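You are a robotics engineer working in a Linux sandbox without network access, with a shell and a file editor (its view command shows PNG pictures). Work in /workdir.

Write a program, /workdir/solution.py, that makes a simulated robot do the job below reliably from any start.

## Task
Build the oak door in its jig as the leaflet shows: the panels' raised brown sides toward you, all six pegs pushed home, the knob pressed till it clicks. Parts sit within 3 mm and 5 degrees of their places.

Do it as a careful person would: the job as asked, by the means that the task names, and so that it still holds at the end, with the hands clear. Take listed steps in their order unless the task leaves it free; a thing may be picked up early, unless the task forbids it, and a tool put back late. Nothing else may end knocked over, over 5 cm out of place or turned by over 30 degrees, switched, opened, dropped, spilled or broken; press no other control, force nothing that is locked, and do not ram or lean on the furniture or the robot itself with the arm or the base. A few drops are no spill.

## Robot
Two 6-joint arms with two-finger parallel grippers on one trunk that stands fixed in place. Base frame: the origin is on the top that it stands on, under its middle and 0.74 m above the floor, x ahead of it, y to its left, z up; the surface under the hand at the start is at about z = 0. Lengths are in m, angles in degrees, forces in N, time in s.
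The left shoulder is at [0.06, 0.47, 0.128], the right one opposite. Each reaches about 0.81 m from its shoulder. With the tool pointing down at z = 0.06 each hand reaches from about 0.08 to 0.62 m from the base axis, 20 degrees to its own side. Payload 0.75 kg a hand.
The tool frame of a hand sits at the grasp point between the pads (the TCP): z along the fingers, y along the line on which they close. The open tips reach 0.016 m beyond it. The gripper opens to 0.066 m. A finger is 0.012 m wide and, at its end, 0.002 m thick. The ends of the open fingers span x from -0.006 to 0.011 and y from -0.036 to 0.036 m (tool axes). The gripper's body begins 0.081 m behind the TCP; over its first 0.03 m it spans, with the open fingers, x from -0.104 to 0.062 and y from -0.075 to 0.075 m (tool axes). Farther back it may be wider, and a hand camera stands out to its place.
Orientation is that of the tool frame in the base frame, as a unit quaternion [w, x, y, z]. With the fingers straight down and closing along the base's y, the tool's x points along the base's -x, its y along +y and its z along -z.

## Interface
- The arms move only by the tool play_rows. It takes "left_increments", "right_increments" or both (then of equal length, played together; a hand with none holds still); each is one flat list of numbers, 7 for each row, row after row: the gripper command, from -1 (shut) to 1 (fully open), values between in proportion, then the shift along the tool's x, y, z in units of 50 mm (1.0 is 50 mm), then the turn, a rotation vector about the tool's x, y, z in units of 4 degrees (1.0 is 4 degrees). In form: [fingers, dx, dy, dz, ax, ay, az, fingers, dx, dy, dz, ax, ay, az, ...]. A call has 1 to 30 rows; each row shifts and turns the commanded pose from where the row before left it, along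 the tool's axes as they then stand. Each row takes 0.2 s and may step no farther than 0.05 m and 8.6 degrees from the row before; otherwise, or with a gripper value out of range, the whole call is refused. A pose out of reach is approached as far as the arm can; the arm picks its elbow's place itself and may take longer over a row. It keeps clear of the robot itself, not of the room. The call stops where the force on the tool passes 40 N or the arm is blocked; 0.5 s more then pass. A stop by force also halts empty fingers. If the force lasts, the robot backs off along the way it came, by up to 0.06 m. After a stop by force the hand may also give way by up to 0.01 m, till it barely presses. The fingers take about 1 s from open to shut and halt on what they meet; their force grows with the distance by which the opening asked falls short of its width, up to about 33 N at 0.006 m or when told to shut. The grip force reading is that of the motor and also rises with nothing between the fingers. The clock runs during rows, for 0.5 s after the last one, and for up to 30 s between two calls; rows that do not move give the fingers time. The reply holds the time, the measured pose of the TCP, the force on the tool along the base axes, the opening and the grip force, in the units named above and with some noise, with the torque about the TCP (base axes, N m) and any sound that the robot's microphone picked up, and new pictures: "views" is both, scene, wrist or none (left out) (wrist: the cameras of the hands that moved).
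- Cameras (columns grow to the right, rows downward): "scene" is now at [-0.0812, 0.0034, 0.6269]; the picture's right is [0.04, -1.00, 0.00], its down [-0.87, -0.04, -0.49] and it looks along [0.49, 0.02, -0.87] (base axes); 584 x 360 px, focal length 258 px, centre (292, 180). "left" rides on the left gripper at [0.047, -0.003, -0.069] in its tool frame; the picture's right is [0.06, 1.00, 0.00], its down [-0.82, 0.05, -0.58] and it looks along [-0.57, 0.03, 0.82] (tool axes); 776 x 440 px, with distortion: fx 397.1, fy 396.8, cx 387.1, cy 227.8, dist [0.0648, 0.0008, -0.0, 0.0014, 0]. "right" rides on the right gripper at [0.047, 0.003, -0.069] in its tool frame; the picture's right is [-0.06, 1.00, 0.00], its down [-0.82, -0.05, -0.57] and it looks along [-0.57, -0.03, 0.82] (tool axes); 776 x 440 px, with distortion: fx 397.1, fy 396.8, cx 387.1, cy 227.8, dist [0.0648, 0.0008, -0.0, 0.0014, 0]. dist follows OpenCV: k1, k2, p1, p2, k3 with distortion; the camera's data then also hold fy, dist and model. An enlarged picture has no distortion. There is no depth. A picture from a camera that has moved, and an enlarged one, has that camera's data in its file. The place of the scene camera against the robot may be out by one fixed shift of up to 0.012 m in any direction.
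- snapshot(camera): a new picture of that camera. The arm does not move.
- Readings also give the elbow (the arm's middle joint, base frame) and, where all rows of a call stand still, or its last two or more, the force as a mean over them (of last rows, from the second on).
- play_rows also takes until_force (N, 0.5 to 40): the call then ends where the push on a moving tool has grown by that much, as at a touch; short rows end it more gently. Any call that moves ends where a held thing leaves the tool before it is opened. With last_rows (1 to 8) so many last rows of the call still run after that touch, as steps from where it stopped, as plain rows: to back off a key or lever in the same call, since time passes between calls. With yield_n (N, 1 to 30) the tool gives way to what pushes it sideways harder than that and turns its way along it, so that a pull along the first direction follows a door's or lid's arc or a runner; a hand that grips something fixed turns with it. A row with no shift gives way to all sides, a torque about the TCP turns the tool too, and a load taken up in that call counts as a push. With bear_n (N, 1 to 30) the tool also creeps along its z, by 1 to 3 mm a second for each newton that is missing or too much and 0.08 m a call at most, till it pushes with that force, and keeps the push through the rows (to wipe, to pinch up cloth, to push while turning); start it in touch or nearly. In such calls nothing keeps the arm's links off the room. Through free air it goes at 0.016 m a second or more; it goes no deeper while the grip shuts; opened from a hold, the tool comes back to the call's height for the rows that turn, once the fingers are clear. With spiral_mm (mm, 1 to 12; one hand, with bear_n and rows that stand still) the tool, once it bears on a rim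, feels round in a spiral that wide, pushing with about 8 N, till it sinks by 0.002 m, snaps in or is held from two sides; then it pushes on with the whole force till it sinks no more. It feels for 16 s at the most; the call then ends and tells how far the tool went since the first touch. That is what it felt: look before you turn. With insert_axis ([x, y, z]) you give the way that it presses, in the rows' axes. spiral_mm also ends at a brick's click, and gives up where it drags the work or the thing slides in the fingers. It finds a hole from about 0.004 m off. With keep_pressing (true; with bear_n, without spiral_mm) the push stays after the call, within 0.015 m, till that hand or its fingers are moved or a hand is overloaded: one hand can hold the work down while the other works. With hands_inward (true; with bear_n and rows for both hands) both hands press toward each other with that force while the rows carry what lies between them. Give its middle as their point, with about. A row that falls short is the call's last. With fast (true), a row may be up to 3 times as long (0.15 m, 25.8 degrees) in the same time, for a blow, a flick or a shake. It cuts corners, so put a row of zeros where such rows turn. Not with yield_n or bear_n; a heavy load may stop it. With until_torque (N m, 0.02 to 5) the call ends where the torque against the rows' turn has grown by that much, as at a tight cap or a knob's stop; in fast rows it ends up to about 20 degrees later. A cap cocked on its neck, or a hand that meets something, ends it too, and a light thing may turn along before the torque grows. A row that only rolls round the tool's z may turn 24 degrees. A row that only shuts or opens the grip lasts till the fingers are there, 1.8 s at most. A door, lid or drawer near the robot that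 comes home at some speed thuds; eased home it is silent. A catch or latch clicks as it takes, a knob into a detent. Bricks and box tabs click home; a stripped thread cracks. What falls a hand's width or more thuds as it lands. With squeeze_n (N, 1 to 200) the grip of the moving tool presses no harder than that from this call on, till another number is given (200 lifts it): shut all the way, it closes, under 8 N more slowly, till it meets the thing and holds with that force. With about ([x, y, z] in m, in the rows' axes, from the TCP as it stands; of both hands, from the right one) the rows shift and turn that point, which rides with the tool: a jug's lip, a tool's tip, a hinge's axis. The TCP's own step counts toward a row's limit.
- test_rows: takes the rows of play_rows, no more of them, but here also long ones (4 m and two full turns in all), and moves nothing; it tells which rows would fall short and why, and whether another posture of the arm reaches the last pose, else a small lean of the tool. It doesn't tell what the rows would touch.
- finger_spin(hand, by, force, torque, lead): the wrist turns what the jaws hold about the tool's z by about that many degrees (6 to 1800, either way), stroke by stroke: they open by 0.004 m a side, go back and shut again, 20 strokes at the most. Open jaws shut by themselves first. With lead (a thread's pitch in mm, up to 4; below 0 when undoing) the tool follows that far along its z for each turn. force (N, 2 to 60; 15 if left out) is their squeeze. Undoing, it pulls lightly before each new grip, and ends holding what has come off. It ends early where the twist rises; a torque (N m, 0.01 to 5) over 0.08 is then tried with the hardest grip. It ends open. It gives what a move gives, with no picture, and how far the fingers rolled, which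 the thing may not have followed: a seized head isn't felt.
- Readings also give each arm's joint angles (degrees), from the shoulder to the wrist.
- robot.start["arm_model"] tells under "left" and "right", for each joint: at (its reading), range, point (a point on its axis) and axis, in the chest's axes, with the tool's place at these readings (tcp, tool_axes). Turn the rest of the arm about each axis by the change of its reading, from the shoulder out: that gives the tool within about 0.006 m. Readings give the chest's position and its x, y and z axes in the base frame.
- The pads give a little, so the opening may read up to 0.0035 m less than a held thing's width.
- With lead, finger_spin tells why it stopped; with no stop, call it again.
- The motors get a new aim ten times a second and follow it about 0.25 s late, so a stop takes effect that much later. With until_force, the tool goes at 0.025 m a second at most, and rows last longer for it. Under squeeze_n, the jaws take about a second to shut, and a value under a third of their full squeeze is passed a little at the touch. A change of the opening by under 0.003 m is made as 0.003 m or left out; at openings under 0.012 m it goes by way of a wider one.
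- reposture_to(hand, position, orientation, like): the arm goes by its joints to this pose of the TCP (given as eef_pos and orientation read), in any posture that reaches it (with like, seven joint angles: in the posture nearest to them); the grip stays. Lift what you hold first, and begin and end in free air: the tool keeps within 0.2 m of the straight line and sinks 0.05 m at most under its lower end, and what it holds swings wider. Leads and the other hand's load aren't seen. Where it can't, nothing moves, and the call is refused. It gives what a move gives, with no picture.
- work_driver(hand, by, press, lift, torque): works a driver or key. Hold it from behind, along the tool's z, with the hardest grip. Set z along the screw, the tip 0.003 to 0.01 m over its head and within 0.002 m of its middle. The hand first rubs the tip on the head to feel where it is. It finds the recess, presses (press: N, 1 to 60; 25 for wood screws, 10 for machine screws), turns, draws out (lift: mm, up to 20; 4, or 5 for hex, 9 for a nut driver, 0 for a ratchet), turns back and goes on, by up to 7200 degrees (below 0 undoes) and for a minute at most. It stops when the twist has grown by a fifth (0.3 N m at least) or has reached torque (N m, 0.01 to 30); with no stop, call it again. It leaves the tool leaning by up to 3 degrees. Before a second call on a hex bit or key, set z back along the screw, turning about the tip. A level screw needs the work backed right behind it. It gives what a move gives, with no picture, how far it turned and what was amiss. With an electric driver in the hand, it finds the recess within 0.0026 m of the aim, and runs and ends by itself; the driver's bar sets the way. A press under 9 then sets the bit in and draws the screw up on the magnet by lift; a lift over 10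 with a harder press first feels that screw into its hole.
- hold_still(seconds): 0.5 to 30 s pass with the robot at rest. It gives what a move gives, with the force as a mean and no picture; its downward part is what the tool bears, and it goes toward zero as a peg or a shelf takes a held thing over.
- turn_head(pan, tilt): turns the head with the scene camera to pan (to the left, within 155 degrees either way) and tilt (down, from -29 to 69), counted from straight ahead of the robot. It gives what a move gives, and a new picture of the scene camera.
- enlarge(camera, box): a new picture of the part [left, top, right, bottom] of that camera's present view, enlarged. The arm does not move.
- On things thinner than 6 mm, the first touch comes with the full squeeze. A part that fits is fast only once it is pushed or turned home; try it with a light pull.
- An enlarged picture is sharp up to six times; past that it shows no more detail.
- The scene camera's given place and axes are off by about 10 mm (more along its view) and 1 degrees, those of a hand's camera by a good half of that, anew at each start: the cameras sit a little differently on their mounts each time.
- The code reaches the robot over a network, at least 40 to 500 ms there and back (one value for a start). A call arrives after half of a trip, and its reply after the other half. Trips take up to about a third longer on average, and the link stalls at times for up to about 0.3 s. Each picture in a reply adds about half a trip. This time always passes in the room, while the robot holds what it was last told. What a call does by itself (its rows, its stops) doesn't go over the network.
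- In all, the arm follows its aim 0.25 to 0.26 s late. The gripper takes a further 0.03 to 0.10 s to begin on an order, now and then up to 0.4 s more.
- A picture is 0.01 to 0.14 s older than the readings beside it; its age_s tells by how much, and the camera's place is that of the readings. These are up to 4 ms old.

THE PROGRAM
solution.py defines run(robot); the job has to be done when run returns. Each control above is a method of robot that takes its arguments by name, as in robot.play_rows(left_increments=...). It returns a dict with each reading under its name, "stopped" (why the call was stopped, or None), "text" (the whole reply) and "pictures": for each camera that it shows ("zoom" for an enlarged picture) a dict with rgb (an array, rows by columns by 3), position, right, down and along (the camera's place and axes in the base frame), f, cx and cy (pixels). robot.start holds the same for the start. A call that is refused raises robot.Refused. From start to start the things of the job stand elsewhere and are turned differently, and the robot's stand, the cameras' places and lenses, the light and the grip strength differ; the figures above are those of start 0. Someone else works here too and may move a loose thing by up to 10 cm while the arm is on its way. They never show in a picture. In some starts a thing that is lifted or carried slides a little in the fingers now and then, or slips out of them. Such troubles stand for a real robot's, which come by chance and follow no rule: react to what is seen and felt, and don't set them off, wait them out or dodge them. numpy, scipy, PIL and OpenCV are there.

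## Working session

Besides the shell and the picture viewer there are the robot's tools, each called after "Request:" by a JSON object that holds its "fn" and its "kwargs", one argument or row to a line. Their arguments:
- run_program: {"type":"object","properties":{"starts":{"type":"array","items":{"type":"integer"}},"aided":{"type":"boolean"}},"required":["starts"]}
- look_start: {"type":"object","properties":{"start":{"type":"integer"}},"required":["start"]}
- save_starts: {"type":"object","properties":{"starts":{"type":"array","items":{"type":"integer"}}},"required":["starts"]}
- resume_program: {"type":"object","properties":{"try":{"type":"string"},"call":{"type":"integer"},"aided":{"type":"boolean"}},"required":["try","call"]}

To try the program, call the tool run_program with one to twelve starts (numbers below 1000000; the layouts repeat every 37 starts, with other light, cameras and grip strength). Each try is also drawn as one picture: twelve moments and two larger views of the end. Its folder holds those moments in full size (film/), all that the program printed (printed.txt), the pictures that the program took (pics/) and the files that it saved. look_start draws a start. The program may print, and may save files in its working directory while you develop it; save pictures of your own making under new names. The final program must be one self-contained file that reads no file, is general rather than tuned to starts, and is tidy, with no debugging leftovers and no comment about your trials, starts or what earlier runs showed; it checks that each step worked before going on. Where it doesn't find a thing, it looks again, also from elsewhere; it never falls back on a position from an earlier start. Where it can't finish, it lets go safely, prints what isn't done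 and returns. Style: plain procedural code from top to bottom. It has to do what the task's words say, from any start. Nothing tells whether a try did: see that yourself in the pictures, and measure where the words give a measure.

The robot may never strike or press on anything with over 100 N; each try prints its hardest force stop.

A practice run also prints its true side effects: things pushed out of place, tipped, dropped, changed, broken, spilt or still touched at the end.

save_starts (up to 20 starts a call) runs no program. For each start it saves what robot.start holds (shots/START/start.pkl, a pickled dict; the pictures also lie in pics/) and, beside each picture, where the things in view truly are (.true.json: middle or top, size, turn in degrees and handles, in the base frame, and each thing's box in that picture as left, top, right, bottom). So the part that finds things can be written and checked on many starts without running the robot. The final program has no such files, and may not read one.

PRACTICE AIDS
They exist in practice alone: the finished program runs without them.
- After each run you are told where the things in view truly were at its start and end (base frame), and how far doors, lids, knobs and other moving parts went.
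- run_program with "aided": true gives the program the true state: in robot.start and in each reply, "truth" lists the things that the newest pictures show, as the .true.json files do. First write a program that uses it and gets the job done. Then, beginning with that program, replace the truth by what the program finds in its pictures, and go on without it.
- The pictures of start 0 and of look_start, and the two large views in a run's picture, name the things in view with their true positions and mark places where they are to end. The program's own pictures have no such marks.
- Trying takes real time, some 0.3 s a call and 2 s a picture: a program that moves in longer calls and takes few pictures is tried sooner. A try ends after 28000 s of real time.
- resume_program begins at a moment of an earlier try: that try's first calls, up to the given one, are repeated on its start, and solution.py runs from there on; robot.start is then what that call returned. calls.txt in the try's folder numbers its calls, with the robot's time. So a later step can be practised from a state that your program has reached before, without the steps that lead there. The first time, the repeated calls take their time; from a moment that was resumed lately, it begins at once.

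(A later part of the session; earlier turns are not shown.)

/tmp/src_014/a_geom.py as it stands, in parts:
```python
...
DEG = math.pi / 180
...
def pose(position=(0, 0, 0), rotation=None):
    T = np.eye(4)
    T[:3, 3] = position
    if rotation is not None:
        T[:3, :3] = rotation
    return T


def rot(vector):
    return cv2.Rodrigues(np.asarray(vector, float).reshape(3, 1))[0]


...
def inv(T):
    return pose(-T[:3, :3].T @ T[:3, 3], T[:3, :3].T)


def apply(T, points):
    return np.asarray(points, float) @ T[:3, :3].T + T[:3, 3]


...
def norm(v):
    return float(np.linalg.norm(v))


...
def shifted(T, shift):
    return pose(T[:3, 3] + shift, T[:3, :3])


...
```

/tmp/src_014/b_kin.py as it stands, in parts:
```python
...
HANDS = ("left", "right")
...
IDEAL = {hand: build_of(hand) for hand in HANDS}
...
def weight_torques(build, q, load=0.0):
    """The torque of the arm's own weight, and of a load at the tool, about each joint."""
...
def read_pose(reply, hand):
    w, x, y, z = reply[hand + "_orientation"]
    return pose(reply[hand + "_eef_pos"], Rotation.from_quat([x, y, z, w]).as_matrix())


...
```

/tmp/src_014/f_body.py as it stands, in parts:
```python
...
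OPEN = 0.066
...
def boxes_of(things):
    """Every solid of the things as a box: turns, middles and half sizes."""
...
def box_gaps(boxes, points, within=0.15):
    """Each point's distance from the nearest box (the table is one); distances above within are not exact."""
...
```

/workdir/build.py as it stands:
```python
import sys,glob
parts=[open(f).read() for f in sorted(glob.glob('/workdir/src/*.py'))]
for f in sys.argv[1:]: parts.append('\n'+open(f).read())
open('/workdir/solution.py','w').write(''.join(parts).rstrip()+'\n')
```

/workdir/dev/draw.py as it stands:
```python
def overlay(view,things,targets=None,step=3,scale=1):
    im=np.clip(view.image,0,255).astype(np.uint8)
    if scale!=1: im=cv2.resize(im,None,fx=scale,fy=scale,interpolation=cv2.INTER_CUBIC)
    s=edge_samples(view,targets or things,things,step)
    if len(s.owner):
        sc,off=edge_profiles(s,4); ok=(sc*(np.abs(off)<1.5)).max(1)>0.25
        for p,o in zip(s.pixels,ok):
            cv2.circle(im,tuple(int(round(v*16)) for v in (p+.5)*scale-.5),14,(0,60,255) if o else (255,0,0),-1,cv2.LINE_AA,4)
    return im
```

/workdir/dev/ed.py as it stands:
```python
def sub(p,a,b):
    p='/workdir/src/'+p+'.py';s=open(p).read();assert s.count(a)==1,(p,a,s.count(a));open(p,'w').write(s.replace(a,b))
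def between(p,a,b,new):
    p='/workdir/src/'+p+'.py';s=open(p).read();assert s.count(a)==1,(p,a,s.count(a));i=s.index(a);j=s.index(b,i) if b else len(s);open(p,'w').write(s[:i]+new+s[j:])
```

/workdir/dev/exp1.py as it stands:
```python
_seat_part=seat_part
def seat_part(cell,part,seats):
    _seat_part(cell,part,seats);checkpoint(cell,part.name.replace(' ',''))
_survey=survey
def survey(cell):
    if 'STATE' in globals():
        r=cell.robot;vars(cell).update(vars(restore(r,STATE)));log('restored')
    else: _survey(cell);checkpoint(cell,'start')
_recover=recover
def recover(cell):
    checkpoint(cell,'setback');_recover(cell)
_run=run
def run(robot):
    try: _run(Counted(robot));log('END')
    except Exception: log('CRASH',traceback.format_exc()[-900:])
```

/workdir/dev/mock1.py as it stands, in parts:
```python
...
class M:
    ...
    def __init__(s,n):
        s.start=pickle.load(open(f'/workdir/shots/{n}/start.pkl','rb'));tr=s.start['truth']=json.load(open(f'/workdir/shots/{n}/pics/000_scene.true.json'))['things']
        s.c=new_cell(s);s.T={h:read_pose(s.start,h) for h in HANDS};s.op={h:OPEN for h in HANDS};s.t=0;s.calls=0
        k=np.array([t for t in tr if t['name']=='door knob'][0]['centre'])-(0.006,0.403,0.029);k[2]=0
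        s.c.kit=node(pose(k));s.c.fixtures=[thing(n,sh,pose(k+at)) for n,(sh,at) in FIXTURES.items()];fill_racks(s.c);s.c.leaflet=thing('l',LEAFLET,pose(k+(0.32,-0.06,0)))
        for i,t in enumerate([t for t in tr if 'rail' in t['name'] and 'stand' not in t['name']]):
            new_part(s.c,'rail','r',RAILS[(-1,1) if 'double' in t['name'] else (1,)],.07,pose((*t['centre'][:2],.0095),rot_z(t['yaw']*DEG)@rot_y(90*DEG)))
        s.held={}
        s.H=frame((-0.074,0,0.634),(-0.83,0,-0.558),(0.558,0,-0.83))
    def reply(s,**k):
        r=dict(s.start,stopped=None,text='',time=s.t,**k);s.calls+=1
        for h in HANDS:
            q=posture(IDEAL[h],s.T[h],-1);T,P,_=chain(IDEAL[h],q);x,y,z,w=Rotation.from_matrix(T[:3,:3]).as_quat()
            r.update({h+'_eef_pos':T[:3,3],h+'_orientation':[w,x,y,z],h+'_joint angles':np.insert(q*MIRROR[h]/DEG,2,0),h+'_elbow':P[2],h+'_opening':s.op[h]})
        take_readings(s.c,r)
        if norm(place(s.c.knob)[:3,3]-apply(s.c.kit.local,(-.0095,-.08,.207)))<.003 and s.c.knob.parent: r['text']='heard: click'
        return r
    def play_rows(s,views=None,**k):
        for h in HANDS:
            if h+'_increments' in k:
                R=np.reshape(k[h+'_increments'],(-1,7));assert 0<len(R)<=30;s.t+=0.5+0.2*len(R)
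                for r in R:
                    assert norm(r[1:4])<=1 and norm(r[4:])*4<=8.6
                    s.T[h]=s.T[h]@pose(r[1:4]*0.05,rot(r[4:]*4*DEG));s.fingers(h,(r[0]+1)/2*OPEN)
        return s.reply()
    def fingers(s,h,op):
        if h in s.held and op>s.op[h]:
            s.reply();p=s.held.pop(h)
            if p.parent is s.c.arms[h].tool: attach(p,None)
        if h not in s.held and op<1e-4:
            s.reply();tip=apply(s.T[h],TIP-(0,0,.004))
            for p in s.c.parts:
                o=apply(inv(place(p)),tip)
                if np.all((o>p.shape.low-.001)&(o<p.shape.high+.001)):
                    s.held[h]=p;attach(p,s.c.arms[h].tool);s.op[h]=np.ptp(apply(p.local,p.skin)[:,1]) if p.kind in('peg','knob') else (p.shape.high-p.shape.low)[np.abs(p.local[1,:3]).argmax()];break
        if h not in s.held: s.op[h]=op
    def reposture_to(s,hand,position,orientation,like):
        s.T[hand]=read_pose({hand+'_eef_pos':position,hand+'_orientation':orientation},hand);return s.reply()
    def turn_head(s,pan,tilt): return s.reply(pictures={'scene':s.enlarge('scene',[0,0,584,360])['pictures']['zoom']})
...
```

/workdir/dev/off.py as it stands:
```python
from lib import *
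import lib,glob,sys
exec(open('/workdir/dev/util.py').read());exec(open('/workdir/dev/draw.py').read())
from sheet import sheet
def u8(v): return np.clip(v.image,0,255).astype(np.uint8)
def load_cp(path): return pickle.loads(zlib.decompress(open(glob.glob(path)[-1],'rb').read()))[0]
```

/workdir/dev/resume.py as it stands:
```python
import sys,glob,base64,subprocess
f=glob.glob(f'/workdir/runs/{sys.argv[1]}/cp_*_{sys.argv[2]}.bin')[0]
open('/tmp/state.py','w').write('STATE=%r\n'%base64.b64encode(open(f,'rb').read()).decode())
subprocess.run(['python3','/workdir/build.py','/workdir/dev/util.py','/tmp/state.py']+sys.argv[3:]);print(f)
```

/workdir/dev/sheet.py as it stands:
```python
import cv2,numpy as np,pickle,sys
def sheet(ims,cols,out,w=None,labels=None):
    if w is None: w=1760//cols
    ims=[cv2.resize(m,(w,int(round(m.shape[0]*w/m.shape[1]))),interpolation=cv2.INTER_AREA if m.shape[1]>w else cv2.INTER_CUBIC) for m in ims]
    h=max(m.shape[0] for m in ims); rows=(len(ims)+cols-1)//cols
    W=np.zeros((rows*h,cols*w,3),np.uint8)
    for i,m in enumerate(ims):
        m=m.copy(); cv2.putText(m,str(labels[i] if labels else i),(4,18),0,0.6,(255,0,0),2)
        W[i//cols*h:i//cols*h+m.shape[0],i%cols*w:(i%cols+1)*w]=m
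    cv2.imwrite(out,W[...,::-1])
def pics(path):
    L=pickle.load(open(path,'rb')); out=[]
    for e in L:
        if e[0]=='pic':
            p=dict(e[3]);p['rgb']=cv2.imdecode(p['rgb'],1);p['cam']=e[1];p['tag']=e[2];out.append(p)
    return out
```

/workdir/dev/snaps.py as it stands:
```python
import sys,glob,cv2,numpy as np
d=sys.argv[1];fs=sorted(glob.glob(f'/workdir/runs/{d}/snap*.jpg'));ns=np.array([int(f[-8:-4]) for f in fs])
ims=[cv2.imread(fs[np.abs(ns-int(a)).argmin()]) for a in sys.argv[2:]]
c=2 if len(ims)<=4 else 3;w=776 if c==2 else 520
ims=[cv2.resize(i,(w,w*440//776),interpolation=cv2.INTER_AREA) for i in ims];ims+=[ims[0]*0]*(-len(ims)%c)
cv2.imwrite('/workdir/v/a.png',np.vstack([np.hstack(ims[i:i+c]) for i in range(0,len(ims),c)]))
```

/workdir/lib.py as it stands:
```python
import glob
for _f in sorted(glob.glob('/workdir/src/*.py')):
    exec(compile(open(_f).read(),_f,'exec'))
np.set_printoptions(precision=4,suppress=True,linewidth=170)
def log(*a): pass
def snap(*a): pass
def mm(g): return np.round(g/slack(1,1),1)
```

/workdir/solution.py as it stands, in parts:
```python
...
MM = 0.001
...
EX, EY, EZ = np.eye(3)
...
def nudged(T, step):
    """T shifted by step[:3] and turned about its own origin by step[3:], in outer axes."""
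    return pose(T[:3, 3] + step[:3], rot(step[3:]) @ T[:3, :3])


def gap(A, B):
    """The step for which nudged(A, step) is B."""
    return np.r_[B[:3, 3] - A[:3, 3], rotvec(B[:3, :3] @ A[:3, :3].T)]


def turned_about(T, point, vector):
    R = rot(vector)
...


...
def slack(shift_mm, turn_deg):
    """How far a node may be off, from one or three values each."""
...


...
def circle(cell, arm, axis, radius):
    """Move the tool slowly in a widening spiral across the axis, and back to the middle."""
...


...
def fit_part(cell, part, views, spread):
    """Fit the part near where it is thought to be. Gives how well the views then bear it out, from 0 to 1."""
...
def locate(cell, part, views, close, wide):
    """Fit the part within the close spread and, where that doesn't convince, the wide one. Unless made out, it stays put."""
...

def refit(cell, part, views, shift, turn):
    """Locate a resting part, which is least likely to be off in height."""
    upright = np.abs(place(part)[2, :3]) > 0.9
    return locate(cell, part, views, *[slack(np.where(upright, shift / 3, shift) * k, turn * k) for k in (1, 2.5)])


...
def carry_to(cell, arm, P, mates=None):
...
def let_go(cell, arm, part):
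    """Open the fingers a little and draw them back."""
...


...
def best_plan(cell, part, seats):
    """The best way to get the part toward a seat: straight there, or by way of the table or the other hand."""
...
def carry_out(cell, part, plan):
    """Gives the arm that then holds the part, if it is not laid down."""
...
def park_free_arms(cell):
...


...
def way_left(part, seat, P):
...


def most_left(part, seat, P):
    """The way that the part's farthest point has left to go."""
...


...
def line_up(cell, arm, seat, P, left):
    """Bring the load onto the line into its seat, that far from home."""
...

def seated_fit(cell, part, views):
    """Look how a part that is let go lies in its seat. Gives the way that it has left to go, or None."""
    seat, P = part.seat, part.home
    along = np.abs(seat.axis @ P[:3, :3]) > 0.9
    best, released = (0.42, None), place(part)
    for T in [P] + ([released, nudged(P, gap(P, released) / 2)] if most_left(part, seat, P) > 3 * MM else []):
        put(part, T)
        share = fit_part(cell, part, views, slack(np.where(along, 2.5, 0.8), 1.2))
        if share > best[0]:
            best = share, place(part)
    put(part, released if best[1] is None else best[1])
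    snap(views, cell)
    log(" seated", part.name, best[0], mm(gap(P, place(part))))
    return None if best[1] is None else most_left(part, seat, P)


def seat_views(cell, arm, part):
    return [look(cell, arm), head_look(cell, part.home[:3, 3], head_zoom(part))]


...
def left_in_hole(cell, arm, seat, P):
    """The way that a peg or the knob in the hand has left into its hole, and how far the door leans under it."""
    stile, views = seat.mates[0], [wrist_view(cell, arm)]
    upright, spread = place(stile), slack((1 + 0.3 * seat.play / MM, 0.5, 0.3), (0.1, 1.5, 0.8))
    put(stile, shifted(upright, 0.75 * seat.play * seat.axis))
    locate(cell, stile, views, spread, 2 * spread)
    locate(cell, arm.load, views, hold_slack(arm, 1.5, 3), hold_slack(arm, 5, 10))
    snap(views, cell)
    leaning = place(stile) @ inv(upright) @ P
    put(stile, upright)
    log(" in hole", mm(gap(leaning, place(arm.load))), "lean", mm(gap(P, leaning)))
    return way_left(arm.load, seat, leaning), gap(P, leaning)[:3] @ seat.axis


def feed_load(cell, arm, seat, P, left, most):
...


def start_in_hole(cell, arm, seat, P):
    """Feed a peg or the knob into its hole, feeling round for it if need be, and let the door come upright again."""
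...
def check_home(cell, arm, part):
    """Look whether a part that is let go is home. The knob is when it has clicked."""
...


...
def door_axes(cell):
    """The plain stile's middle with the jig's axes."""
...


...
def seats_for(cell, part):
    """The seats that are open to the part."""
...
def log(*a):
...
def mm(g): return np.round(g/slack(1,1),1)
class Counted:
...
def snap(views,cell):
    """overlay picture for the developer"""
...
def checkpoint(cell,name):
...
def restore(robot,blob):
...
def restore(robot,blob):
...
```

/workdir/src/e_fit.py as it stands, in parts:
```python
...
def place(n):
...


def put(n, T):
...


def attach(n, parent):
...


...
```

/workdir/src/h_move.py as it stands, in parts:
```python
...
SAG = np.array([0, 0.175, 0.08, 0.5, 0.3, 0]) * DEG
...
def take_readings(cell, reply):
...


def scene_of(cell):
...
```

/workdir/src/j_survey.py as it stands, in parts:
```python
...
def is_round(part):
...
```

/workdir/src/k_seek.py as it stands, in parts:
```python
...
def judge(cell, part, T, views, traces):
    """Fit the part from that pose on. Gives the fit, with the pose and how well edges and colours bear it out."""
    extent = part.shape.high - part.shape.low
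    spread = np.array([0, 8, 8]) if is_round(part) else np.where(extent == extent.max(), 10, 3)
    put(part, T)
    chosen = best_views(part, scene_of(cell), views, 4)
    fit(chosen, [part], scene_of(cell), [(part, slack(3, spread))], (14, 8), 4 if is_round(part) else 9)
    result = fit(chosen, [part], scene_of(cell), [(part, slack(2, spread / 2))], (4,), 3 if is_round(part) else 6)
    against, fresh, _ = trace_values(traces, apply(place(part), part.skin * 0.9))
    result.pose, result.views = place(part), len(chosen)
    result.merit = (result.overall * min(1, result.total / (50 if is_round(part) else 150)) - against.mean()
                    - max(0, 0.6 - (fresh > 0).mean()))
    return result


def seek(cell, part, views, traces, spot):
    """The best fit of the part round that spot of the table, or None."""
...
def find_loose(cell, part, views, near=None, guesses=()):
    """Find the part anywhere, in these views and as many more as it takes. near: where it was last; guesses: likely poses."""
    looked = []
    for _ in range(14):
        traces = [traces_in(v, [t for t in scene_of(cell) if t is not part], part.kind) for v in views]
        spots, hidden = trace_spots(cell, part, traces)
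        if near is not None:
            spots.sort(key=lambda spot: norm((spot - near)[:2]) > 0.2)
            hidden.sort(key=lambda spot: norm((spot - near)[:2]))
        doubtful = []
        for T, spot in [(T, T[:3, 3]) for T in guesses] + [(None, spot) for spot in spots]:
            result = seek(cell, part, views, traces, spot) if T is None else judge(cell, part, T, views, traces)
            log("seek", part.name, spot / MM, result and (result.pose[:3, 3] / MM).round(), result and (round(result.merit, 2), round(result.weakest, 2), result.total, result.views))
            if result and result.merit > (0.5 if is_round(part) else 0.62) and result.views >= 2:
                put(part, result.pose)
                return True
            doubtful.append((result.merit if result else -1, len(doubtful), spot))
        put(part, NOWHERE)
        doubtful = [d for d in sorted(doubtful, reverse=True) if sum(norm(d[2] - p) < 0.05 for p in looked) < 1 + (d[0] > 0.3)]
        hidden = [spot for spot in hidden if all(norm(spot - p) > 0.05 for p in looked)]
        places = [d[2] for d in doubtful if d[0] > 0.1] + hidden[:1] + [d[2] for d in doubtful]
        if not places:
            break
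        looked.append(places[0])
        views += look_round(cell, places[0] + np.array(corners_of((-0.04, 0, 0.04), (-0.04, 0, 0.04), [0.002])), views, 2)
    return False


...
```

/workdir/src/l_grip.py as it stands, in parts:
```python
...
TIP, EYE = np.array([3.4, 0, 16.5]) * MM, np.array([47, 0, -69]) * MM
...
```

```bash
cd /workdir/dev; python3 - <<'E'
from ed import *
sub('k_seek','''    result.pose, result.views = place(part), len(chosen)
''','''    ranges = [norm(place(view.camera)[:3, 3] - place(part)[:3, 3]) for view in chosen]
    result.pose, result.checked = place(part), len(chosen) >= 2 and (min(ranges) < 0.4 or not is_round(part))
''')
sub('k_seek','''                    - max(0, 0.6 - (fresh > 0).mean()))
''','''                    - max(0, 0.6 - (fresh > 0).mean()))
    if is_round(part):
        afloat = box_gaps(boxes_of([t for t in scene_of(cell) if t is not part]), apply(place(part), part.skin), 0.03).min()
        result.merit -= 0.3 * np.clip(afloat / 0.005 - 0.6, 0, 1)
''')
sub('k_seek','result.total, result.views))','result.total, result.checked))')
sub('k_seek','and result.views >= 2:','and result.checked:')
s=open('mock1.py').read()
s=s.replace("s.held={}\n","s.held={};s.cmd=dict(s.T)\n")
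s=s.replace("s.T[h]=s.T[h]@pose(r[1:4]*0.05,rot(r[4:]*4*DEG));s.fingers(h,(r[0]+1)/2*OPEN)","""s.T[h]=s.cmd[h]=s.cmd[h]@pose(r[1:4]*0.05,rot(r[4:]*4*DEG))
                    if h in s.held and is_round(s.held[h]):
                        p=apply(inv(s.c.kit.local),(s.T[h]@s.held[h].local)[:3,3])
                        if abs(p[1])<.18 and -.0095<p[0]<.05 and p[2]<.22: s.T[h]=shifted(s.T[h],(-.0095-p[0],0,0))
                    s.fingers(h,(r[0]+1)/2*OPEN)""")
s=s.replace("s.T[hand]=read_pose(","s.T[hand]=s.cmd[hand]=read_pose(").replace("heard: click","heard: snap")
s=s.replace("if p.parent is s.c.arms[h].tool: attach(p,None)","if p.parent is s.c.arms[h].tool: attach(p,None)\n            if p.kind=='peg' and abs(place(p)[1,3]-s.c.kit.local[1,3]-.157)<.01 and place(p)[2,3]>.15: put(p,shifted(place(p),(-.005,0,0)));s.out=p")
s=s.replace("        take_readings(s.c,r)\n","        take_readings(s.c,r)\n        if getattr(s,'out',None) and any(s.op[h]<1e-4 and norm(apply(s.T[h],TIP)-place(s.out)[:3,3])<.022 for h in HANDS): put(s.out,shifted(place(s.out),(.005,0,0)));s.out=None\n")
open('mock1.py','w').write(s)
E
cd ..; python3 build.py dev/util.py dev/exp1.py; ./py 575 dev/mock1.py 3 2>&1| tail -5; grep -e SETBACK -e CRASH -e END -e "PLAN [pk][en][go]" -e "seated [pk][en][go]" /tmp/m/log.txt | cut -c1-130
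```

```text
  File "<string>", line 578, in fit
  File "<string>", line 578, in <genexpr>
  File "<string>", line 474, in edge_samples
  File "<string>", line 435, in cast
KeyboardInterrupt
314/499 PLAN knob stile left top False 3.25 grip 0 [0 0 5] tool z [0 -0.34 -0.94]
345/535  seated knob stile 0.92 [-0 -0 -1.9 0.1 0.4 0.1]
349/537  seated knob stile 0.9 [-0 -0.1 -2.1 0.1 0.4 0.1]
351/546 PLAN peg 1 left hole False 3.92 grip 1 [-10 0 0] tool z [0.54 0.22 -0.81]
382/587  seated peg 1 1.0 [0.3 0.3 0.1 0 -0.1 -0.2]
384/597 PLAN peg 2 left hole False 2.96 grip 1 [-10 0 0] tool z [0.29 -0.25 -0.92]
416/644  seated peg 2 1.0 [0.3 0.1 -0.2 0 0 0.2]
418/652 PLAN peg 3 left hole False 4.28 grip 1 [-10 0 0] tool z [0.75 0 -0.66]
451/705  seated peg 3 1.0 [0.2 0.3 -0.1 0 -0.1 -0.6]
453/715 PLAN peg 4 left hole False 3.76 grip 1 [-10 0 0] tool z [0.54 -0.42 -0.73]
485/766  seated peg 4 1.0 [0.3 0.1 -0.1 0 -0.3 0]
487/776 PLAN peg 5 left hole False 2.59 grip 1 [-10 0 0] tool z [0.29 0.25 -0.92]
519/820  seated peg 5 0.91 [-13.8 0.3 0.1 -0.6 -0.3 -0.5]
543/861  seated peg 5 0.42 [-13.8 0.3 0.1 -0.6 -0.3 -0.5]
545/871 SETBACK the peg 5 has moved
546/871  seated peg 1 0.97 [-0 0.2 0 -0 0.1 -0.2]
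547/871  seated peg 2 1.0 [-0.1 0.1 -0 0 -0 -0.1]
548/871  seated peg 3 1.0 [-0 0.3 0 -0 0 -0.1]
549/871  seated peg 4 1.0 [0.2 0.1 -0.1 0 -0.1 -0.2]
622/1049 SETBACK the peg 5 is nowhere to be seen
625/1057  seated peg 1 0.97 [-0 0.2 0 -0 0.1 -0.2]
626/1057  seated peg 2 1.0 [-0.1 0.1 -0 0 -0 -0.1]
627/1057  seated peg 3 1.0 [-0 0.3 0 -0 0 -0.1]
628/1057  seated peg 4 1.0 [0.2 0.1 -0.1 0 -0.1 -0.2]
713/1286 SETBACK the peg 5 is nowhere to be seen
715/1291  seated peg 1 0.97 [-0 0.2 0 -0 0.1 -0.2]
716/1291  seated peg 2 1.0 [-0.1 0.1 -0 0 -0 -0.1]
717/1291  seated peg 3 1.0 [-0 0.3 0 -0 0 -0.1]
718/1291  seated peg 4 1.0 [0.2 0.1 -0.1 0 -0.1 -0.2]
803/1519 SETBACK the peg 5 is nowhere to be seen
805/1525  seated peg 1 0.97 [-0 0.2 0 -0 0.1 -0.2]
806/1525  seated peg 2 1.0 [-0.1 0.1 -0 0 -0 -0.1]
807/1525  seated peg 3 1.0 [-0 0.3 0 -0 0 -0.1]
808/1525  seated peg 4 1.0 [0.2 0.1 -0.1 0 -0.1 -0.2]
893/1754 SETBACK the peg 5 is nowhere to be seen
895/1759  seated peg 1 0.97 [-0 0.2 0 -0 0.1 -0.2]
896/1759  seated peg 2 1.0 [-0.1 0.1 -0 0 -0 -0.1]
897/1759  seated peg 3 1.0 [-0 0.3 0 -0 0 -0.1]
898/1759  seated peg 4 1.0 [0.2 0.1 -0.1 0 -0.1 -0.2]
983/1988 SETBACK the peg 5 is nowhere to be seen
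985/1994  seated peg 1 0.97 [-0 0.2 0 -0 0.1 -0.2]
986/1994  seated peg 2 1.0 [-0.1 0.1 -0 0 -0 -0.1]
987/1994  seated peg 3 1.0 [-0 0.3 0 -0 0 -0.1]
988/1994  seated peg 4 1.0 [0.2 0.1 -0.1 0 -0.1 -0.2]
```

```bash
cd /workdir; awk -F/ '$1>=506 && $1<=546' /tmp/m/log.txt | grep -v -e "feed" | cut -c1-150 | head -40
```

```text
514/814   fit knob stile 0.1 0.0 92 [-0 0.2 0 0 -0 0] sd [4.6 0.3 0.3 0.1 1.4 0.8]
514/814   fit knob stile 0.11 0.0 93 [-0 0.2 0.1 0 -0.1 0.1] sd [9.2 0.5 0.6 0.2 2.4 1.4]
514/814   fit knob stile 0.1 0.0 92 [0 0 0 0 -0.1 0] sd [4.6 0.3 0.3 0.1 1.4 0.8]
514/814   fit peg 5 0.46 0.17 83 [0.5 -0.2 0.1 0.1 0.2 -0.2] sd [0.3 0.2 1 0 2.5 0.9]
514/814   fit peg 5 0.45 0.06 83 [0.8 -0.2 -0.4 0 1.8 -0.1] sd [0.5 0.2 1.5 0 5 1.2]
514/814   fit peg 5 0.46 0.17 83 [-0 -0 0 0.1 0 -0.3] sd [0.4 0.2 1 0 2.6 0.9]
514/814  in hole [-8.9 0.4 0 -0.6 -0.6 -0.2] lean [9 0 0 -0 -0 -0]
519/820   fit peg 5 0.33 0.29 60 [-1.8 0.3 0.1 0 -0 -0] sd [0.3 0.2 0.8 0 1.2 0.9]
519/820   fit peg 5 0.91 0.67 95 [-4.9 -0.1 0.1 0 0.2 -0.3] sd [0.2 0.1 0.7 0 1.1 0.5]
519/820   fit peg 5 0.47 0.11 68 [-1.7 0 0.1 0 0 -0.1] sd [0.4 0.1 0.7 0 1.2 0.7]
519/820  seated peg 5 0.91 [-13.8 0.3 0.1 -0.6 -0.3 -0.5]
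543/861   fit peg 5 0.17 0.22 54 [1.6 -0.3 0.6 -0 0.3 0.2] sd [0.6 0.5 0.5 0 1.2 1.1]
543/861   fit peg 5 0.16 0.1 95 [-3.9 0.4 -0.1 -0 -0.1 -0.1] sd [1 0.3 0.6 0 1.2 1]
543/861   fit peg 5 0.08 0.16 79 [2.3 0 0.3 0 0.1 -0] sd [0.7 0.5 0.5 0 1.2 1.1]
543/861  seated peg 5 0.42 [-13.8 0.3 0.1 -0.6 -0.3 -0.5]
545/871 SETBACK the peg 5 has moved
546/871   fit peg 1 0.97 0.96 37 [-0 0.2 0 -0 0.1 -0.2] sd [0.6 0.3 0.8 0 1.2 1.1]
546/871  seated peg 1 0.97 [-0 0.2 0 -0 0.1 -0.2]
```

```bash
cd /workdir/dev; python3 - <<'E'
from ed import *
between('n_seat','def seated_fit(','def seat_views','''def seated_fit(cell, part, views):
    """Look how a part that is let go lies in its seat. Gives the way that it has left to go, or None."""
    seat, P = part.seat, part.home
    along, step = np.abs(seat.axis @ P[:3, :3]) > 0.9, gap(P, place(part))
    starts = [nudged(P, step * k) for k in np.linspace(0, 1, int(np.clip(most_left(part, seat, P) / 0.004 + 1.3, 1, 5)))]
    starts += [shifted(P, -seat.axis * left * MM) for left in (4, 8, 12, 16) if is_round(part)]
    seen = best_fit(cell, part, views, starts, slack(np.where(along, 2.5, 0.8), 1.2))
    snap(views, cell)
    log(" seated", part.name, seen, mm(gap(P, place(part))))
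    return most_left(part, seat, P) if seen else None


''')
sub('m_take','def refit(','''def best_fit(cell, part, views, starts, spread):
    """Fit the part from each of the poses on, and keep the best. Unless made out, it stays put."""
    best = 0.42, place(part), False
    for T in starts:
        if best[0] < 0.88:
            put(part, T)
            best = max(best, (fit_part(cell, part, views, spread), place(part), True), key=lambda fitted: fitted[0])
    put(part, best[1])
    return best[2]


def refit(''')
between('n_seat','    upright, spread = place(stile)','    locate(cell, arm.load','''    upright, foot = place(stile), apply(door_axes(cell), 0.015 * EZ)
    starts = [turned_about(upright, foot, EY * lean / 0.155) for lean in np.arange(0.75 * seat.play, -MM, -0.0045)]
    put(stile, starts[0])
    best_fit(cell, stile, views, starts, slack((2.5, 0.5, 0.3), (0.1, 1.0, 0.8)))
''')
E
cd ..; cat > dev/exp4.py <<'E'
def run(robot):
  try:
    robot=Counted(robot);cell=restore(robot,STATE);cell.ghosts=[]
    park_free_arms(cell)
    part=cell.knob;seats=seats_for(cell,part)
    for _ in range(3):
        plan=best_plan(cell,part,seats);arm=carry_out(cell,part,plan)
        if arm: break
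        park_free_arms(cell)
    seat,P=plan.put.seat,plan.put.pose;part.seat,part.home=seat,P
    carry_to(cell,arm,shifted(P,-seat.axis*seat.clear),seat.mates)
    for dy,dz in ((0,0),(0,0),(0,1),(0,-1),(1,0),(-1,0),(0,2),(0,-2),(2,0),(-2,0),(0,0)):
      for how in ('straight','circle'):
        aim=shifted(P,(0,dy*MM,dz*MM))
        line_up(cell,arm,seat,aim,seat.depth+2.5*MM)
        at=mm(gap(P,place(part)))
        if how=='circle':
            feed_load(cell,arm,seat,aim,seat.depth-0.3*seat.play-2*MM,0);circle(cell,arm,seat.axis,2.2*MM)
        feed_load(cell,arm,seat,aim,-seat.play-2*MM,6)
        s=way_left(part,seat,P)
        left,lean=left_in_hole(cell,arm,seat,P)
        tr={t['name']:t.get('centre') for t in DEV.last.get('truth',[]) if 'knob' in t['name']} if isinstance(DEV.last.get('truth'),list) else None
        log('TRIAL',dy,dz,how,at[1:3],'s',s/MM,'left',left/MM,'lean',lean/MM,tr)
    checkpoint(cell,'held')
    start_in_hole(cell,arm,seat,P);let_go(cell,arm,part);check_home(cell,arm,part);log('DONE',part.done,cell.clicks)
    park_free_arms(cell)
  except Exception: log('CRASH',traceback.format_exc()[-900:])
E
python3 dev/resume.py 016_start14 731 dev/exp4.py; ./py 20 - <<'E'
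exec(open('solution.py').read());print('ok')
E
```

```text
/workdir/runs/016_start14/cp_peg6_731.bin
ok
```

Request:
{"fn": "resume_program", "kwargs": {
  "try": "016_start14",
  "call": 731,
  "aided": true
}}

```text
start 14: the program ran to its end; ended at 1964 s after 371 calls; force stops 0; side effects: door knob is still touched; picture: runs/018_start14/film.png
truly, at the start (base frame, m): plain door stile middle [0.45, 0.02, 0.031], turned -90.0 degrees; knob stile middle [0.51, 0.02, 0.031], turned -90.0 degrees; end rail middle [0.142, -0.144, 0.01], turned -124.0 degrees; double-grooved rail middle [0.483, -0.296, 0.01], turned 3.0 degrees; end rail middle [0.557, -0.547, 0.01], turned 45.0 degrees; raised door panel middle [0.358, -0.5, 0.08], turned -90.0 degrees; raised door panel middle [0.433, -0.5, 0.08], turned -90.0 degrees; walnut peg middle [0.277, 0.098, 0.03], turned -90.0 degrees; walnut peg middle [0.277, 0.143, 0.03], turned -90.0 degrees; walnut peg middle [0.277, 0.188, 0.03], turned -90.0 degrees; walnut peg middle [0.277, 0.233, 0.03], turned -90.0 degrees; walnut peg middle [0.367, 0.098, 0.03], turned -90.0 degrees; walnut peg middle [0.367, 0.143, 0.03], turned -90.0 degrees; door knob middle [0.356, 0.233, 0.029], turned -90.0 degrees; door leaflet middle [0.662, -0.198, 0.133], turned -86.0 degrees
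truly, at the end (base frame, m): plain door stile middle [0.35, -0.17, 0.035], turned -90.0 degrees; knob stile middle [0.34, -0.17, 0.206], turned -90.0 degrees; end rail middle [0.345, -0.328, 0.12], turned 90.0 degrees; double-grooved rail middle [0.345, -0.17, 0.12], turned 90.0 degrees; end rail middle [0.345, -0.013, 0.12], turned -90.0 degrees; raised door panel middle [0.343, -0.093, 0.119], turned -90.0 degrees; raised door panel middle [0.343, -0.25, 0.119], turned -90.0 degrees; walnut peg middle [0.342, -0.012, 0.04], turned -91.0 degrees; walnut peg middle [0.342, -0.328, 0.04], turned -90.0 degrees; walnut peg middle [0.333, -0.17, 0.2], turned 108.0 degrees; walnut peg middle [0.332, -0.328, 0.2], turned -92.0 degrees; walnut peg middle [0.342, -0.17, 0.04], turned -90.0 degrees; walnut peg middle [0.332, -0.013, 0.199], turned -90.0 degrees; door knob middle [0.318, -0.25, 0.199], turned -157.0 degrees; door leaflet middle [0.662, -0.198, 0.133], turned -86.0 degrees
```

```bash
cd /workdir; grep -e TRIAL -e CRASH -e DONE -e PLAN -e HEARD -A0 runs/018_start14/log.txt | grep -v '^--' | cut -c1-200; tail -12 runs/018_start14/log.txt | cut -c1-200
```

```text
2/1291 PLAN knob left hole False 2.7 grip 1 [-17.8 0 0] tool z [0.68 -0.73 0]
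33/1349 TRIAL 0 0 straight [-0.3 4.8] s -0.13 left 8.56 lean 7.36 {'knob stile': [0.359, -0.17, 0.205], 'door knob': [0.332, -0.249, 0.208]}
54/1393 TRIAL 0 0 circle [-0 -0.7] s 0.0 left 10.59 lean 9.48 {'knob stile': [0.36, -0.169, 0.205], 'door knob': [0.332, -0.248, 0.207]}
69/1413 TRIAL 0 0 straight [-0 0] s -0.53 left 10.61 lean 9.57 {'knob stile': [0.36, -0.169, 0.205], 'door knob': [0.332, -0.249, 0.207]}
91/1459 TRIAL 0 0 circle [-1.1 -0.1] s -0.29 left 10.79 lean 9.77 {'knob stile': [0.36, -0.169, 0.205], 'door knob': [0.332, -0.248, 0.206]}
107/1480 TRIAL 0 1 straight [-0.4 1.8] s -0.58 left 8.6 lean 7.86 {'knob stile': [0.36, -0.169, 0.205], 'door knob': [0.332, -0.248, 0.209]}
131/1530 TRIAL 0 1 circle [-0.2 2] s -0.4 left 10.66 lean 9.81 {'knob stile': [0.36, -0.169, 0.205], 'door knob': [0.332, -0.248, 0.207]}
145/1548 TRIAL 0 -1 straight [-0.4 -1.5] s -0.49 left 10.6 lean 9.73 {'knob stile': [0.36, -0.169, 0.205], 'door knob': [0.332, -0.248, 0.207]}
165/1590 TRIAL 0 -1 circle [-0.5 -2.7] s -2.24 left 10.65 lean 9.89 {'knob stile': [0.36, -0.169, 0.205], 'door knob': [0.332, -0.248, 0.206]}
179/1609 TRIAL 1 0 straight [0.5 -8.4] s -0.47 left 10.62 lean 9.68 {'knob stile': [0.36, -0.169, 0.205], 'door knob': [0.332, -0.247, 0.206]}
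200/1654 TRIAL 1 0 circle [0.5 0.4] s -0.27 left 9.64 lean 8.77 {'knob stile': [0.36, -0.169, 0.205], 'door knob': [0.332, -0.247, 0.212]}
213/1670 TRIAL -1 0 straight [-1.3 -1.2] s -0.06 left 10.75 lean 9.8 {'knob stile': [0.36, -0.169, 0.205], 'door knob': [0.332, -0.248, 0.206]}
230/1709 TRIAL -1 0 circle [-1.4 -0.3] s 0.08 left 10.93 lean 9.8 {'knob stile': [0.36, -0.169, 0.205], 'door knob': [0.331, -0.249, 0.203]}
244/1727 TRIAL 0 2 straight [-0.2 0.6] s -0.53 left 10.75 lean 9.98 {'knob stile': [0.36, -0.169, 0.205], 'door knob': [0.332, -0.248, 0.216]}
261/1767 TRIAL 0 2 circle [0 1.9] s -0.37 left 10.4 lean 9.99 {'knob stile': [0.36, -0.169, 0.205], 'door knob': [0.332, -0.249, 0.216]}
275/1786 TRIAL 0 -2 straight [0.1 -0.4] s -0.35 left 10.69 lean 9.84 {'knob stile': [0.36, -0.169, 0.205], 'door knob': [0.332, -0.248, 0.206]}
297/1832 TRIAL 0 -2 circle [-0.2 -1.9] s -0.49 left 10.6 lean 9.74 {'knob stile': [0.36, -0.169, 0.205], 'door knob': [0.332, -0.248, 0.207]}
312/1852 TRIAL 2 0 straight [2 1.2] s 0.05 left 8.86 lean 7.8 {'knob stile': [0.36, -0.169, 0.205], 'door knob': [0.332, -0.246, 0.209]}
331/1893 TRIAL 2 0 circle [1.3 0.1] s 0.27 left 9.15 lean 7.99 {'knob stile': [0.36, -0.169, 0.205], 'door knob': [0.332, -0.246, 0.207]}
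350/1921 TRIAL -2 0 straight [-1.9 0.9] s -10.4 left 0.57 lean 9.13 {'knob stile': [0.36, -0.173, 0.206], 'door knob': [0.342, -0.253, 0.21]}
367/1956 TRIAL -2 0 circle [-2.6 1.7] s 2.78 left 4.43 lean 2.31 {'knob stile': [0.351, -0.171, 0.205], 'door knob': [0.329, -0.252, 0.205]}
371/1964 CRASH Traceback (most recent call last):
    line_up(cell,arm,seat,aim,seat.depth+2.5*MM)
    ~~~~~~~^^^^^^^^^^^^^^^^^^^^^^^^^^^^^^^^^^^^^
  File "solution.py", line 2228, in line_up
    home_in(cell, arm, tool_for(arm, start), nose, seat_weights(part, seat), 0.8 * MM, 3)
    ~~~~~~~^^^^^^^^^^^^^^^^^^^^^^^^^^^^^^^^^^^^^^^^^^^^^^^^^^^^^^^^^^^^^^^^^^^^^^^^^^^^^^
  File "solution.py", line 1023, in home_in
    follow(cell, arm, [step_toward(arm, goal, point, weights)], 0.012)
    ~~~~~~^^^^^^^^^^^^^^^^^^^^^^^^^^^^^^^^^^^^^^^^^^^^^^^^^^^^^^^^^^^^
  File "solution.py", line 952, in follow
    raise Setback("the %s arm was held back" % arm.hand)
<run_path>.Setback: the left arm was held back
```

```bash
cd /workdir; awk -F/ '$1>=165 && $1<=200' runs/018_start14/log.txt | grep -v "  fit" | cut -c1-150 | head -50; ./py dev/snaps.py 018_start14 4 150 168 179 337 350 2>&1 | tail -1; ls runs/018_start14/ | grep -v snap; ls runs/018_start14/snap* | xargs -n1 basename | tr '\n' ' ' | cut -c1-900
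```

```text
165/1590  in hole [-10.6 -0.2 -1.7 0.6 -3.8 -0.2] lean [9.9 0.4 0.8 -0.1 3.8 -0.1]
165/1590 TRIAL 0 -1 circle [-0.5 -2.7] s -2.24 left 10.65 lean 9.89 {'knob stile': [0.36, -0.169, 0.205], 'door knob': [0.332, -0.248, 0.206]}
167/1593   wrist [0.2 -0.1 -0.2 0.1 -0 0]
170/1599  lined up [-0.5 -0.5 -8.4 0.4 0.4 0.4]
171/1600  feed 0 [23.4 -0.2 4.6 -0.5 0.2 -0.4] F [0.7 -6.3 -0.9]
172/1602  feed 0 [20.4 -0.2 -0.3 -0.3 0.3 -0.3] F [-1.7 6.2 0.4]
173/1603  feed 0 [17.4 0.2 0.4 -0.3 -0.1 0] F [-1.6 5.9 -0.7]
174/1605  feed 0 [14.7 -0.3 -0.6 -0.2 -0.1 0.1] F [-1.6 7.1 -0.3]
175/1606  feed 0 [13.6 1.1 0.3 -0.4 0.1 0.7] F [1.1 -9.9 0.7]
176/1608  feed 3 [13.5 0.1 0 -0.3 0 0.4] F [-3.7 4.4 -0.5]
177/1608  feed 6 [13.3 0.1 -0 -0.4 0.1 0.3] F [-3.8 -6.5 0.3]
179/1609  in hole [-10.6 1.1 -0.8 0.7 -0.2 -1.7] lean [9.7 0.4 0 -0 0.2 0.9]
179/1609 TRIAL 1 0 straight [0.5 -8.4] s -0.47 left 10.62 lean 9.68 {'knob stile': [0.36, -0.169, 0.205], 'door knob': [0.332, -0.247, 0.206]}
181/1612   wrist [0.1 0 0 -0 -0 -0.1]
183/1615  lined up [-0.3 -0.5 0.4 -0.1 -0.1 0.6]
184/1617  feed 0 [4.4 -0.9 -0.6 0.3 0.1 -0.8] F [-1.2 3.2 -0.6]
185/1618  feed 0 [1.2 -0.1 -1.2 0.2 0.2 -0.3] F [1.2 -6.4 0.3]
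186/1620  feed 0 [1.4 -0.1 -0.2 -0.2 0.2 -0.3] F [1.8 -6.4 -0.4]
192/1644  feed 0 [19.2 -0.2 1.2 -0.1 0.2 -0.4] F [-1.3 4.3 -1.1]
193/1646  feed 0 [17.3 0.4 -3.3 0.5 0.6 -0.2] F [2.5 -7 0.2]
194/1648  feed 0 [15.2 0.2 -0.5 -0.1 0.2 -0.1] F [-0.3 -2.2 -0.6]
195/1649  feed 0 [13.7 0.1 -1.3 0.5 -0 0] F [-0.3 -4 -0.4]
196/1651  feed 0 [13.7 1 -0.2 -0.2 -0.1 0.3] F [-3.3 8.3 -1.5]
197/1652  feed 3 [13.6 0.9 -0.1 -0.5 0 0.3] F [-3 3.3 -1.1]
198/1653  feed 6 [13.4 0.3 -0.4 -0.1 -0.3 0.1] F [-4.3 -0.2 -1.3]
200/1654  in hole [-9.6 0.4 4.4 -0.3 -1.3 -0.8] lean [8.8 0.3 0.2 -0 1.7 0.4]
200/1654 TRIAL 1 0 circle [0.5 0.4] s -0.27 left 9.64 lean 8.77 {'knob stile': [0.36, -0.169, 0.205], 'door knob': [0.332, -0.247, 0.212]}
calls.txt
film
film.png
log.txt
pics
printed.txt
solution.py
snap0010.jpg snap0014.jpg snap0017.jpg snap0019.jpg snap0033.jpg snap0035.jpg snap0054.jpg snap0056.jpg snap0069.jpg snap0071.jpg snap0091.jpg snap0093.jpg snap0107.jpg snap0109.jpg snap0131.jpg snap0133.jpg snap0145.jpg snap0147.jpg snap0165.jpg snap0167.jpg snap0179.jpg snap0181.jpg snap0200.jpg snap0202.jpg snap0213.jpg snap0215.jpg snap0230.jpg snap0232.jpg snap0244.jpg snap0246.jpg snap0261.jpg snap0263.jpg snap0275.jpg snap0277.jpg snap0297.jpg snap0299.jpg snap0312.jpg snap0314.jpg snap0331.jpg snap0333.jpg snap0350.jpg snap0352.jpg snap0367.jpg snap0369.jpg 
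```

```bash
cd /workdir; ./py dev/snaps.py 018_start14 56 69 333 350 2>&1 | tail -1; ls runs/018_start14/pics | head -5;  ls runs/018_start14/pics | wc -l
```

```text
1006_zoom.json
1006_zoom.png
1008_zoom.json
1008_zoom.png
1024_zoom.json
94
```

View /workdir/v/a.png

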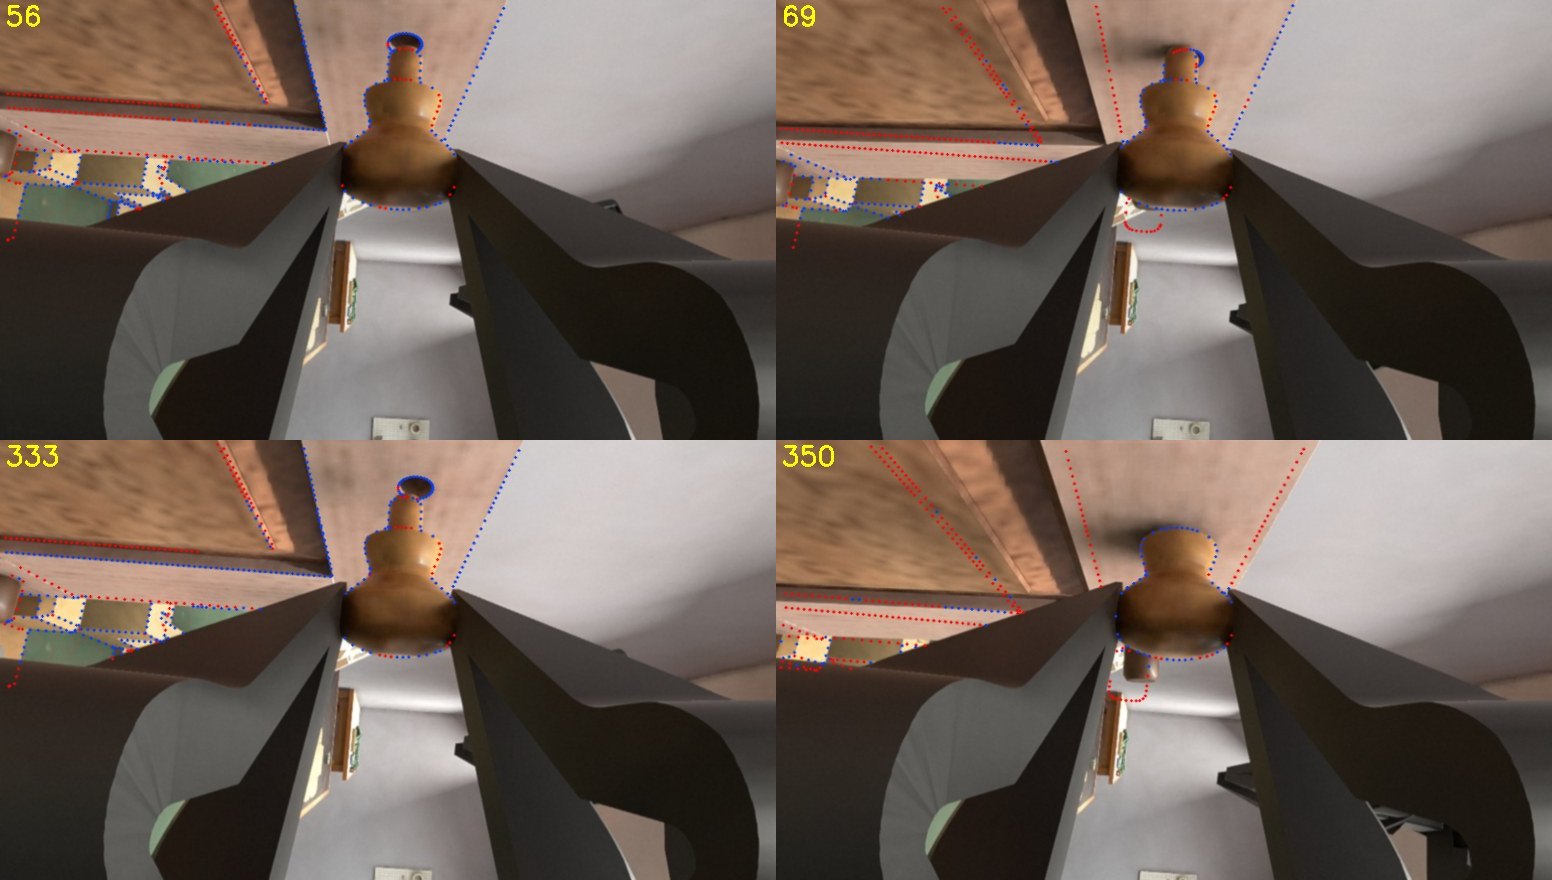

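```bash
cd /workdir; cat dev/jstat.py | head -30; ./py 200 - <<'E'
from off import *
import matplotlib
E
```

```text
from off import *
rows=[]
for run in sorted(glob.glob(sys.argv[1])):
  M=pickle.load(open(f'{run}/moves.pkl','rb'));last={}
  for c,h,q0,q,cm,w,m,l in M:
    t=cm[-1]-(l[1]+l[-1])/2+SAG*weight_torques(IDEAL[h],q,m)
    if c<590 and travel(q,t)<0.02: rows.append(np.r_[(t-q0)/DEG,(q-t)/DEG,(q-q0)/DEG,(l[1]-l[-1])/2/DEG,weight_torques(IDEAL[h],q,m)])
R=np.array(rows).reshape(-1,5,6)
for j in range(6):
    d,e,mv=R[:,0,j],R[:,1,j],R[:,2,j];out=[]
    for lo,hi in ((0,.02),(.03,.1),(.1,.25),(.25,.6),(.6,2),(2,200)):
        k=(np.abs(d)>=lo)&(np.abs(d)<hi);s=e[k]*np.where(lo>0,np.sign(d[k]),1)
        out.append('%4d %+.2f±%.2f st%2.0f|'%(k.sum(),np.median(s),np.std(s),100*np.mean(np.abs(mv[k])<0.02)))
    print(j,*out)Traceback (most recent call last):
  File "<stdin>", line 2, in <module>
ModuleNotFoundError: No module named 'matplotlib'
```

```bash
cd /workdir; ./py 200 dev/jstat.py 'runs/016*'; ./py 200 - <<'E'
from off import *
# net lead actually left over: driving command minus sag minus final reading, by heading
for j in (1,2):
 print('joint',j)
 for run in sorted(glob.glob('runs/016*'))[:4]:
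  M=pickle.load(open(f'{run}/moves.pkl','rb'))
  for hand in HANDS:
    R=[]
    for c,h,q0,q,cm,w,m,l in M:
        if h!=hand or len(cm)<3 or abs(q[j]-q0[j])<0.05*DEG: continue
        tq=weight_torques(IDEAL[h],q,m);hd=np.sign(cm[-2][j]-cm[-1][j])
        if abs(cm[-2][j]-cm[-1][j])<0.05*DEG: continue
        R.append((hd,(cm[-2][j]+SAG[j]*tq[j]-q[j])/DEG,tq[j],abs(q[j]-q0[j])/DEG,len(cm),(l[1][j]-l[-1][j])/2/DEG,c))
    R=np.array(R);out=[]
    for s in (1,-1):
        r=R[R[:,0]==s];r=r[np.abs(r[:,1]-np.median(r[:,1]))<0.6]
        A=np.column_stack([np.ones(len(r)),r[:,2]-5*(j==1)-3*(j==2),r[:,3]<0.5]);x=np.linalg.lstsq(A,r[:,1],rcond=None)[0]
        out.append('n%d lead %.2f slope %.3f small %.2f sd0 %.2f sd %.2f'%(len(r),*x,r[:,1].std(),(r[:,1]-A@x).std()))
    print(run[-7:],hand[0],' | '.join(out),'half %.2f..%.2f'%tuple(np.percentile(R[:,5],[5,95])))
E
```

```text
0  302 +0.00±0.06 st44|  289 -0.07±0.07 st45|  234 -0.12±0.11 st35|  205 -0.09±0.18 st 7|  187 -0.07±0.32 st 0|  436 +0.01±0.20 st 0|
1  346 -0.01±0.07 st55|  177 -0.06±0.05 st54|  172 -0.14±0.11 st47|  179 -0.12±0.23 st12|  296 -0.12±0.25 st 2|  485 -0.06±0.27 st 0|
2  171 -0.01±0.10 st37|   92 -0.04±0.16 st34|  221 -0.12±0.15 st21|  277 -0.03±0.23 st 7|  412 -0.03±0.26 st 0|  494 -0.02±0.22 st 0|
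3   78 -0.02±0.26 st35|  195 -0.04±0.16 st26|  322 -0.03±0.17 st14|  346 +0.01±0.20 st 3|  290 -0.03±0.36 st 1|  409 -0.03±0.22 st 0|
4   55 +0.00±0.09 st38|   97 -0.05±0.12 st36|  172 -0.03±0.17 st 9|  321 -0.01±0.19 st 4|  394 -0.09±0.25 st 0|  617 -0.00±0.17 st 0|
5   62 +0.00±0.13 st37|  122 -0.03±0.24 st26|  236 -0.01±0.21 st14|  365 -0.02±0.22 st 5|  438 -0.04±0.24 st 0|  428 -0.00±0.22 st 0|
joint 1
start14 l n39 lead 0.86 slope 0.033 small 0.12 sd0 0.20 sd 0.18 | n16 lead -1.11 slope -0.053 small -0.00 sd0 0.31 sd 0.28 half 0.69..1.11
start14 r n100 lead 0.78 slope 0.006 small 0.08 sd0 0.26 sd 0.26 | n48 lead -0.83 slope -0.047 small -0.03 sd0 0.28 sd 0.26 half 0.57..0.92
start16 l n56 lead 0.72 slope 0.056 small 0.27 sd0 0.26 sd 0.22 | n19 lead -1.14 slope -0.072 small -0.14 sd0 0.26 sd 0.19 half 0.58..0.88
start16 r n13 lead 0.74 slope 0.082 small 0.00 sd0 0.20 sd 0.16 | n7 lead -1.25 slope -0.165 small 0.32 sd0 0.24 sd 0.17 half 0.54..0.97
start18 l n64 lead 0.84 slope 0.032 small 0.05 sd0 0.17 sd 0.15 | n28 lead -1.16 slope -0.075 small 0.13 sd0 0.26 sd 0.18 half 0.59..1.04
start18 r n48 lead 0.86 slope 0.096 small -0.04 sd0 0.24 sd 0.18 | n29 lead -0.94 slope -0.008 small -0.08 sd0 0.17 sd 0.17 half 0.69..1.01
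start19 l n92 lead 0.75 slope 0.120 small -0.06 sd0 0.30 sd 0.19 | n56 lead -1.20 slope -0.099 small 0.17 sd0 0.33 sd 0.24 half 0.67..1.10
start19 r n14 lead 0.75 slope 0.198 small 0.00 sd0 0.25 sd 0.13 | n9 lead -1.25 slope -0.102 small 0.00 sd0 0.20 sd 0.09 half 0.68..0.96
joint 2
start14 l n26 lead 0.52 slope 0.055 small -0.08 sd0 0.26 sd 0.26 | n34 lead -0.42 slope 0.137 small 0.03 sd0 0.24 sd 0.23 half 0.30..0.68
start14 r n134 lead 0.29 slope 0.028 small -0.04 sd0 0.20 sd 0.19 | n81 lead -0.62 slope 0.008 small -0.05 sd0 0.19 sd 0.19 half 0.39..0.62
start16 l n72 lead 0.74 slope -0.175 small -0.05 sd0 0.30 sd 0.30 | n31 lead -0.54 slope -0.047 small 0.22 sd0 0.28 sd 0.26 half 0.33..0.76
start16 r n8 lead 0.40 slope 0.089 small -0.04 sd0 0.19 sd 0.19 | n12 lead -0.33 slope -0.389 small -0.52 sd0 0.22 sd 0.19 half 0.30..0.51
start18 l n72 lead 0.40 slope -0.030 small 0.15 sd0 0.25 sd 0.24 | n51 lead -0.55 slope 0.017 small 0.01 sd0 0.25 sd 0.25 half 0.30..0.59
start18 r n76 lead 0.23 slope -0.018 small -0.18 sd0 0.31 sd 0.30 | n25 lead -0.62 slope 0.122 small 0.04 sd0 0.20 sd 0.20 half 0.27..0.54
start19 l n150 lead 0.66 slope 0.026 small 0.03 sd0 0.26 sd 0.25 | n60 lead -0.14 slope -0.175 small -0.05 sd0 0.30 sd 0.29 half 0.30..0.56
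start19 r n16 lead 0.24 slope -0.095 small -0.15 sd0 0.22 sd 0.22 | n10 lead -0.52 slope -0.333 small -0.05 sd0 0.19 sd 0.09 half 0.29..0.59
```

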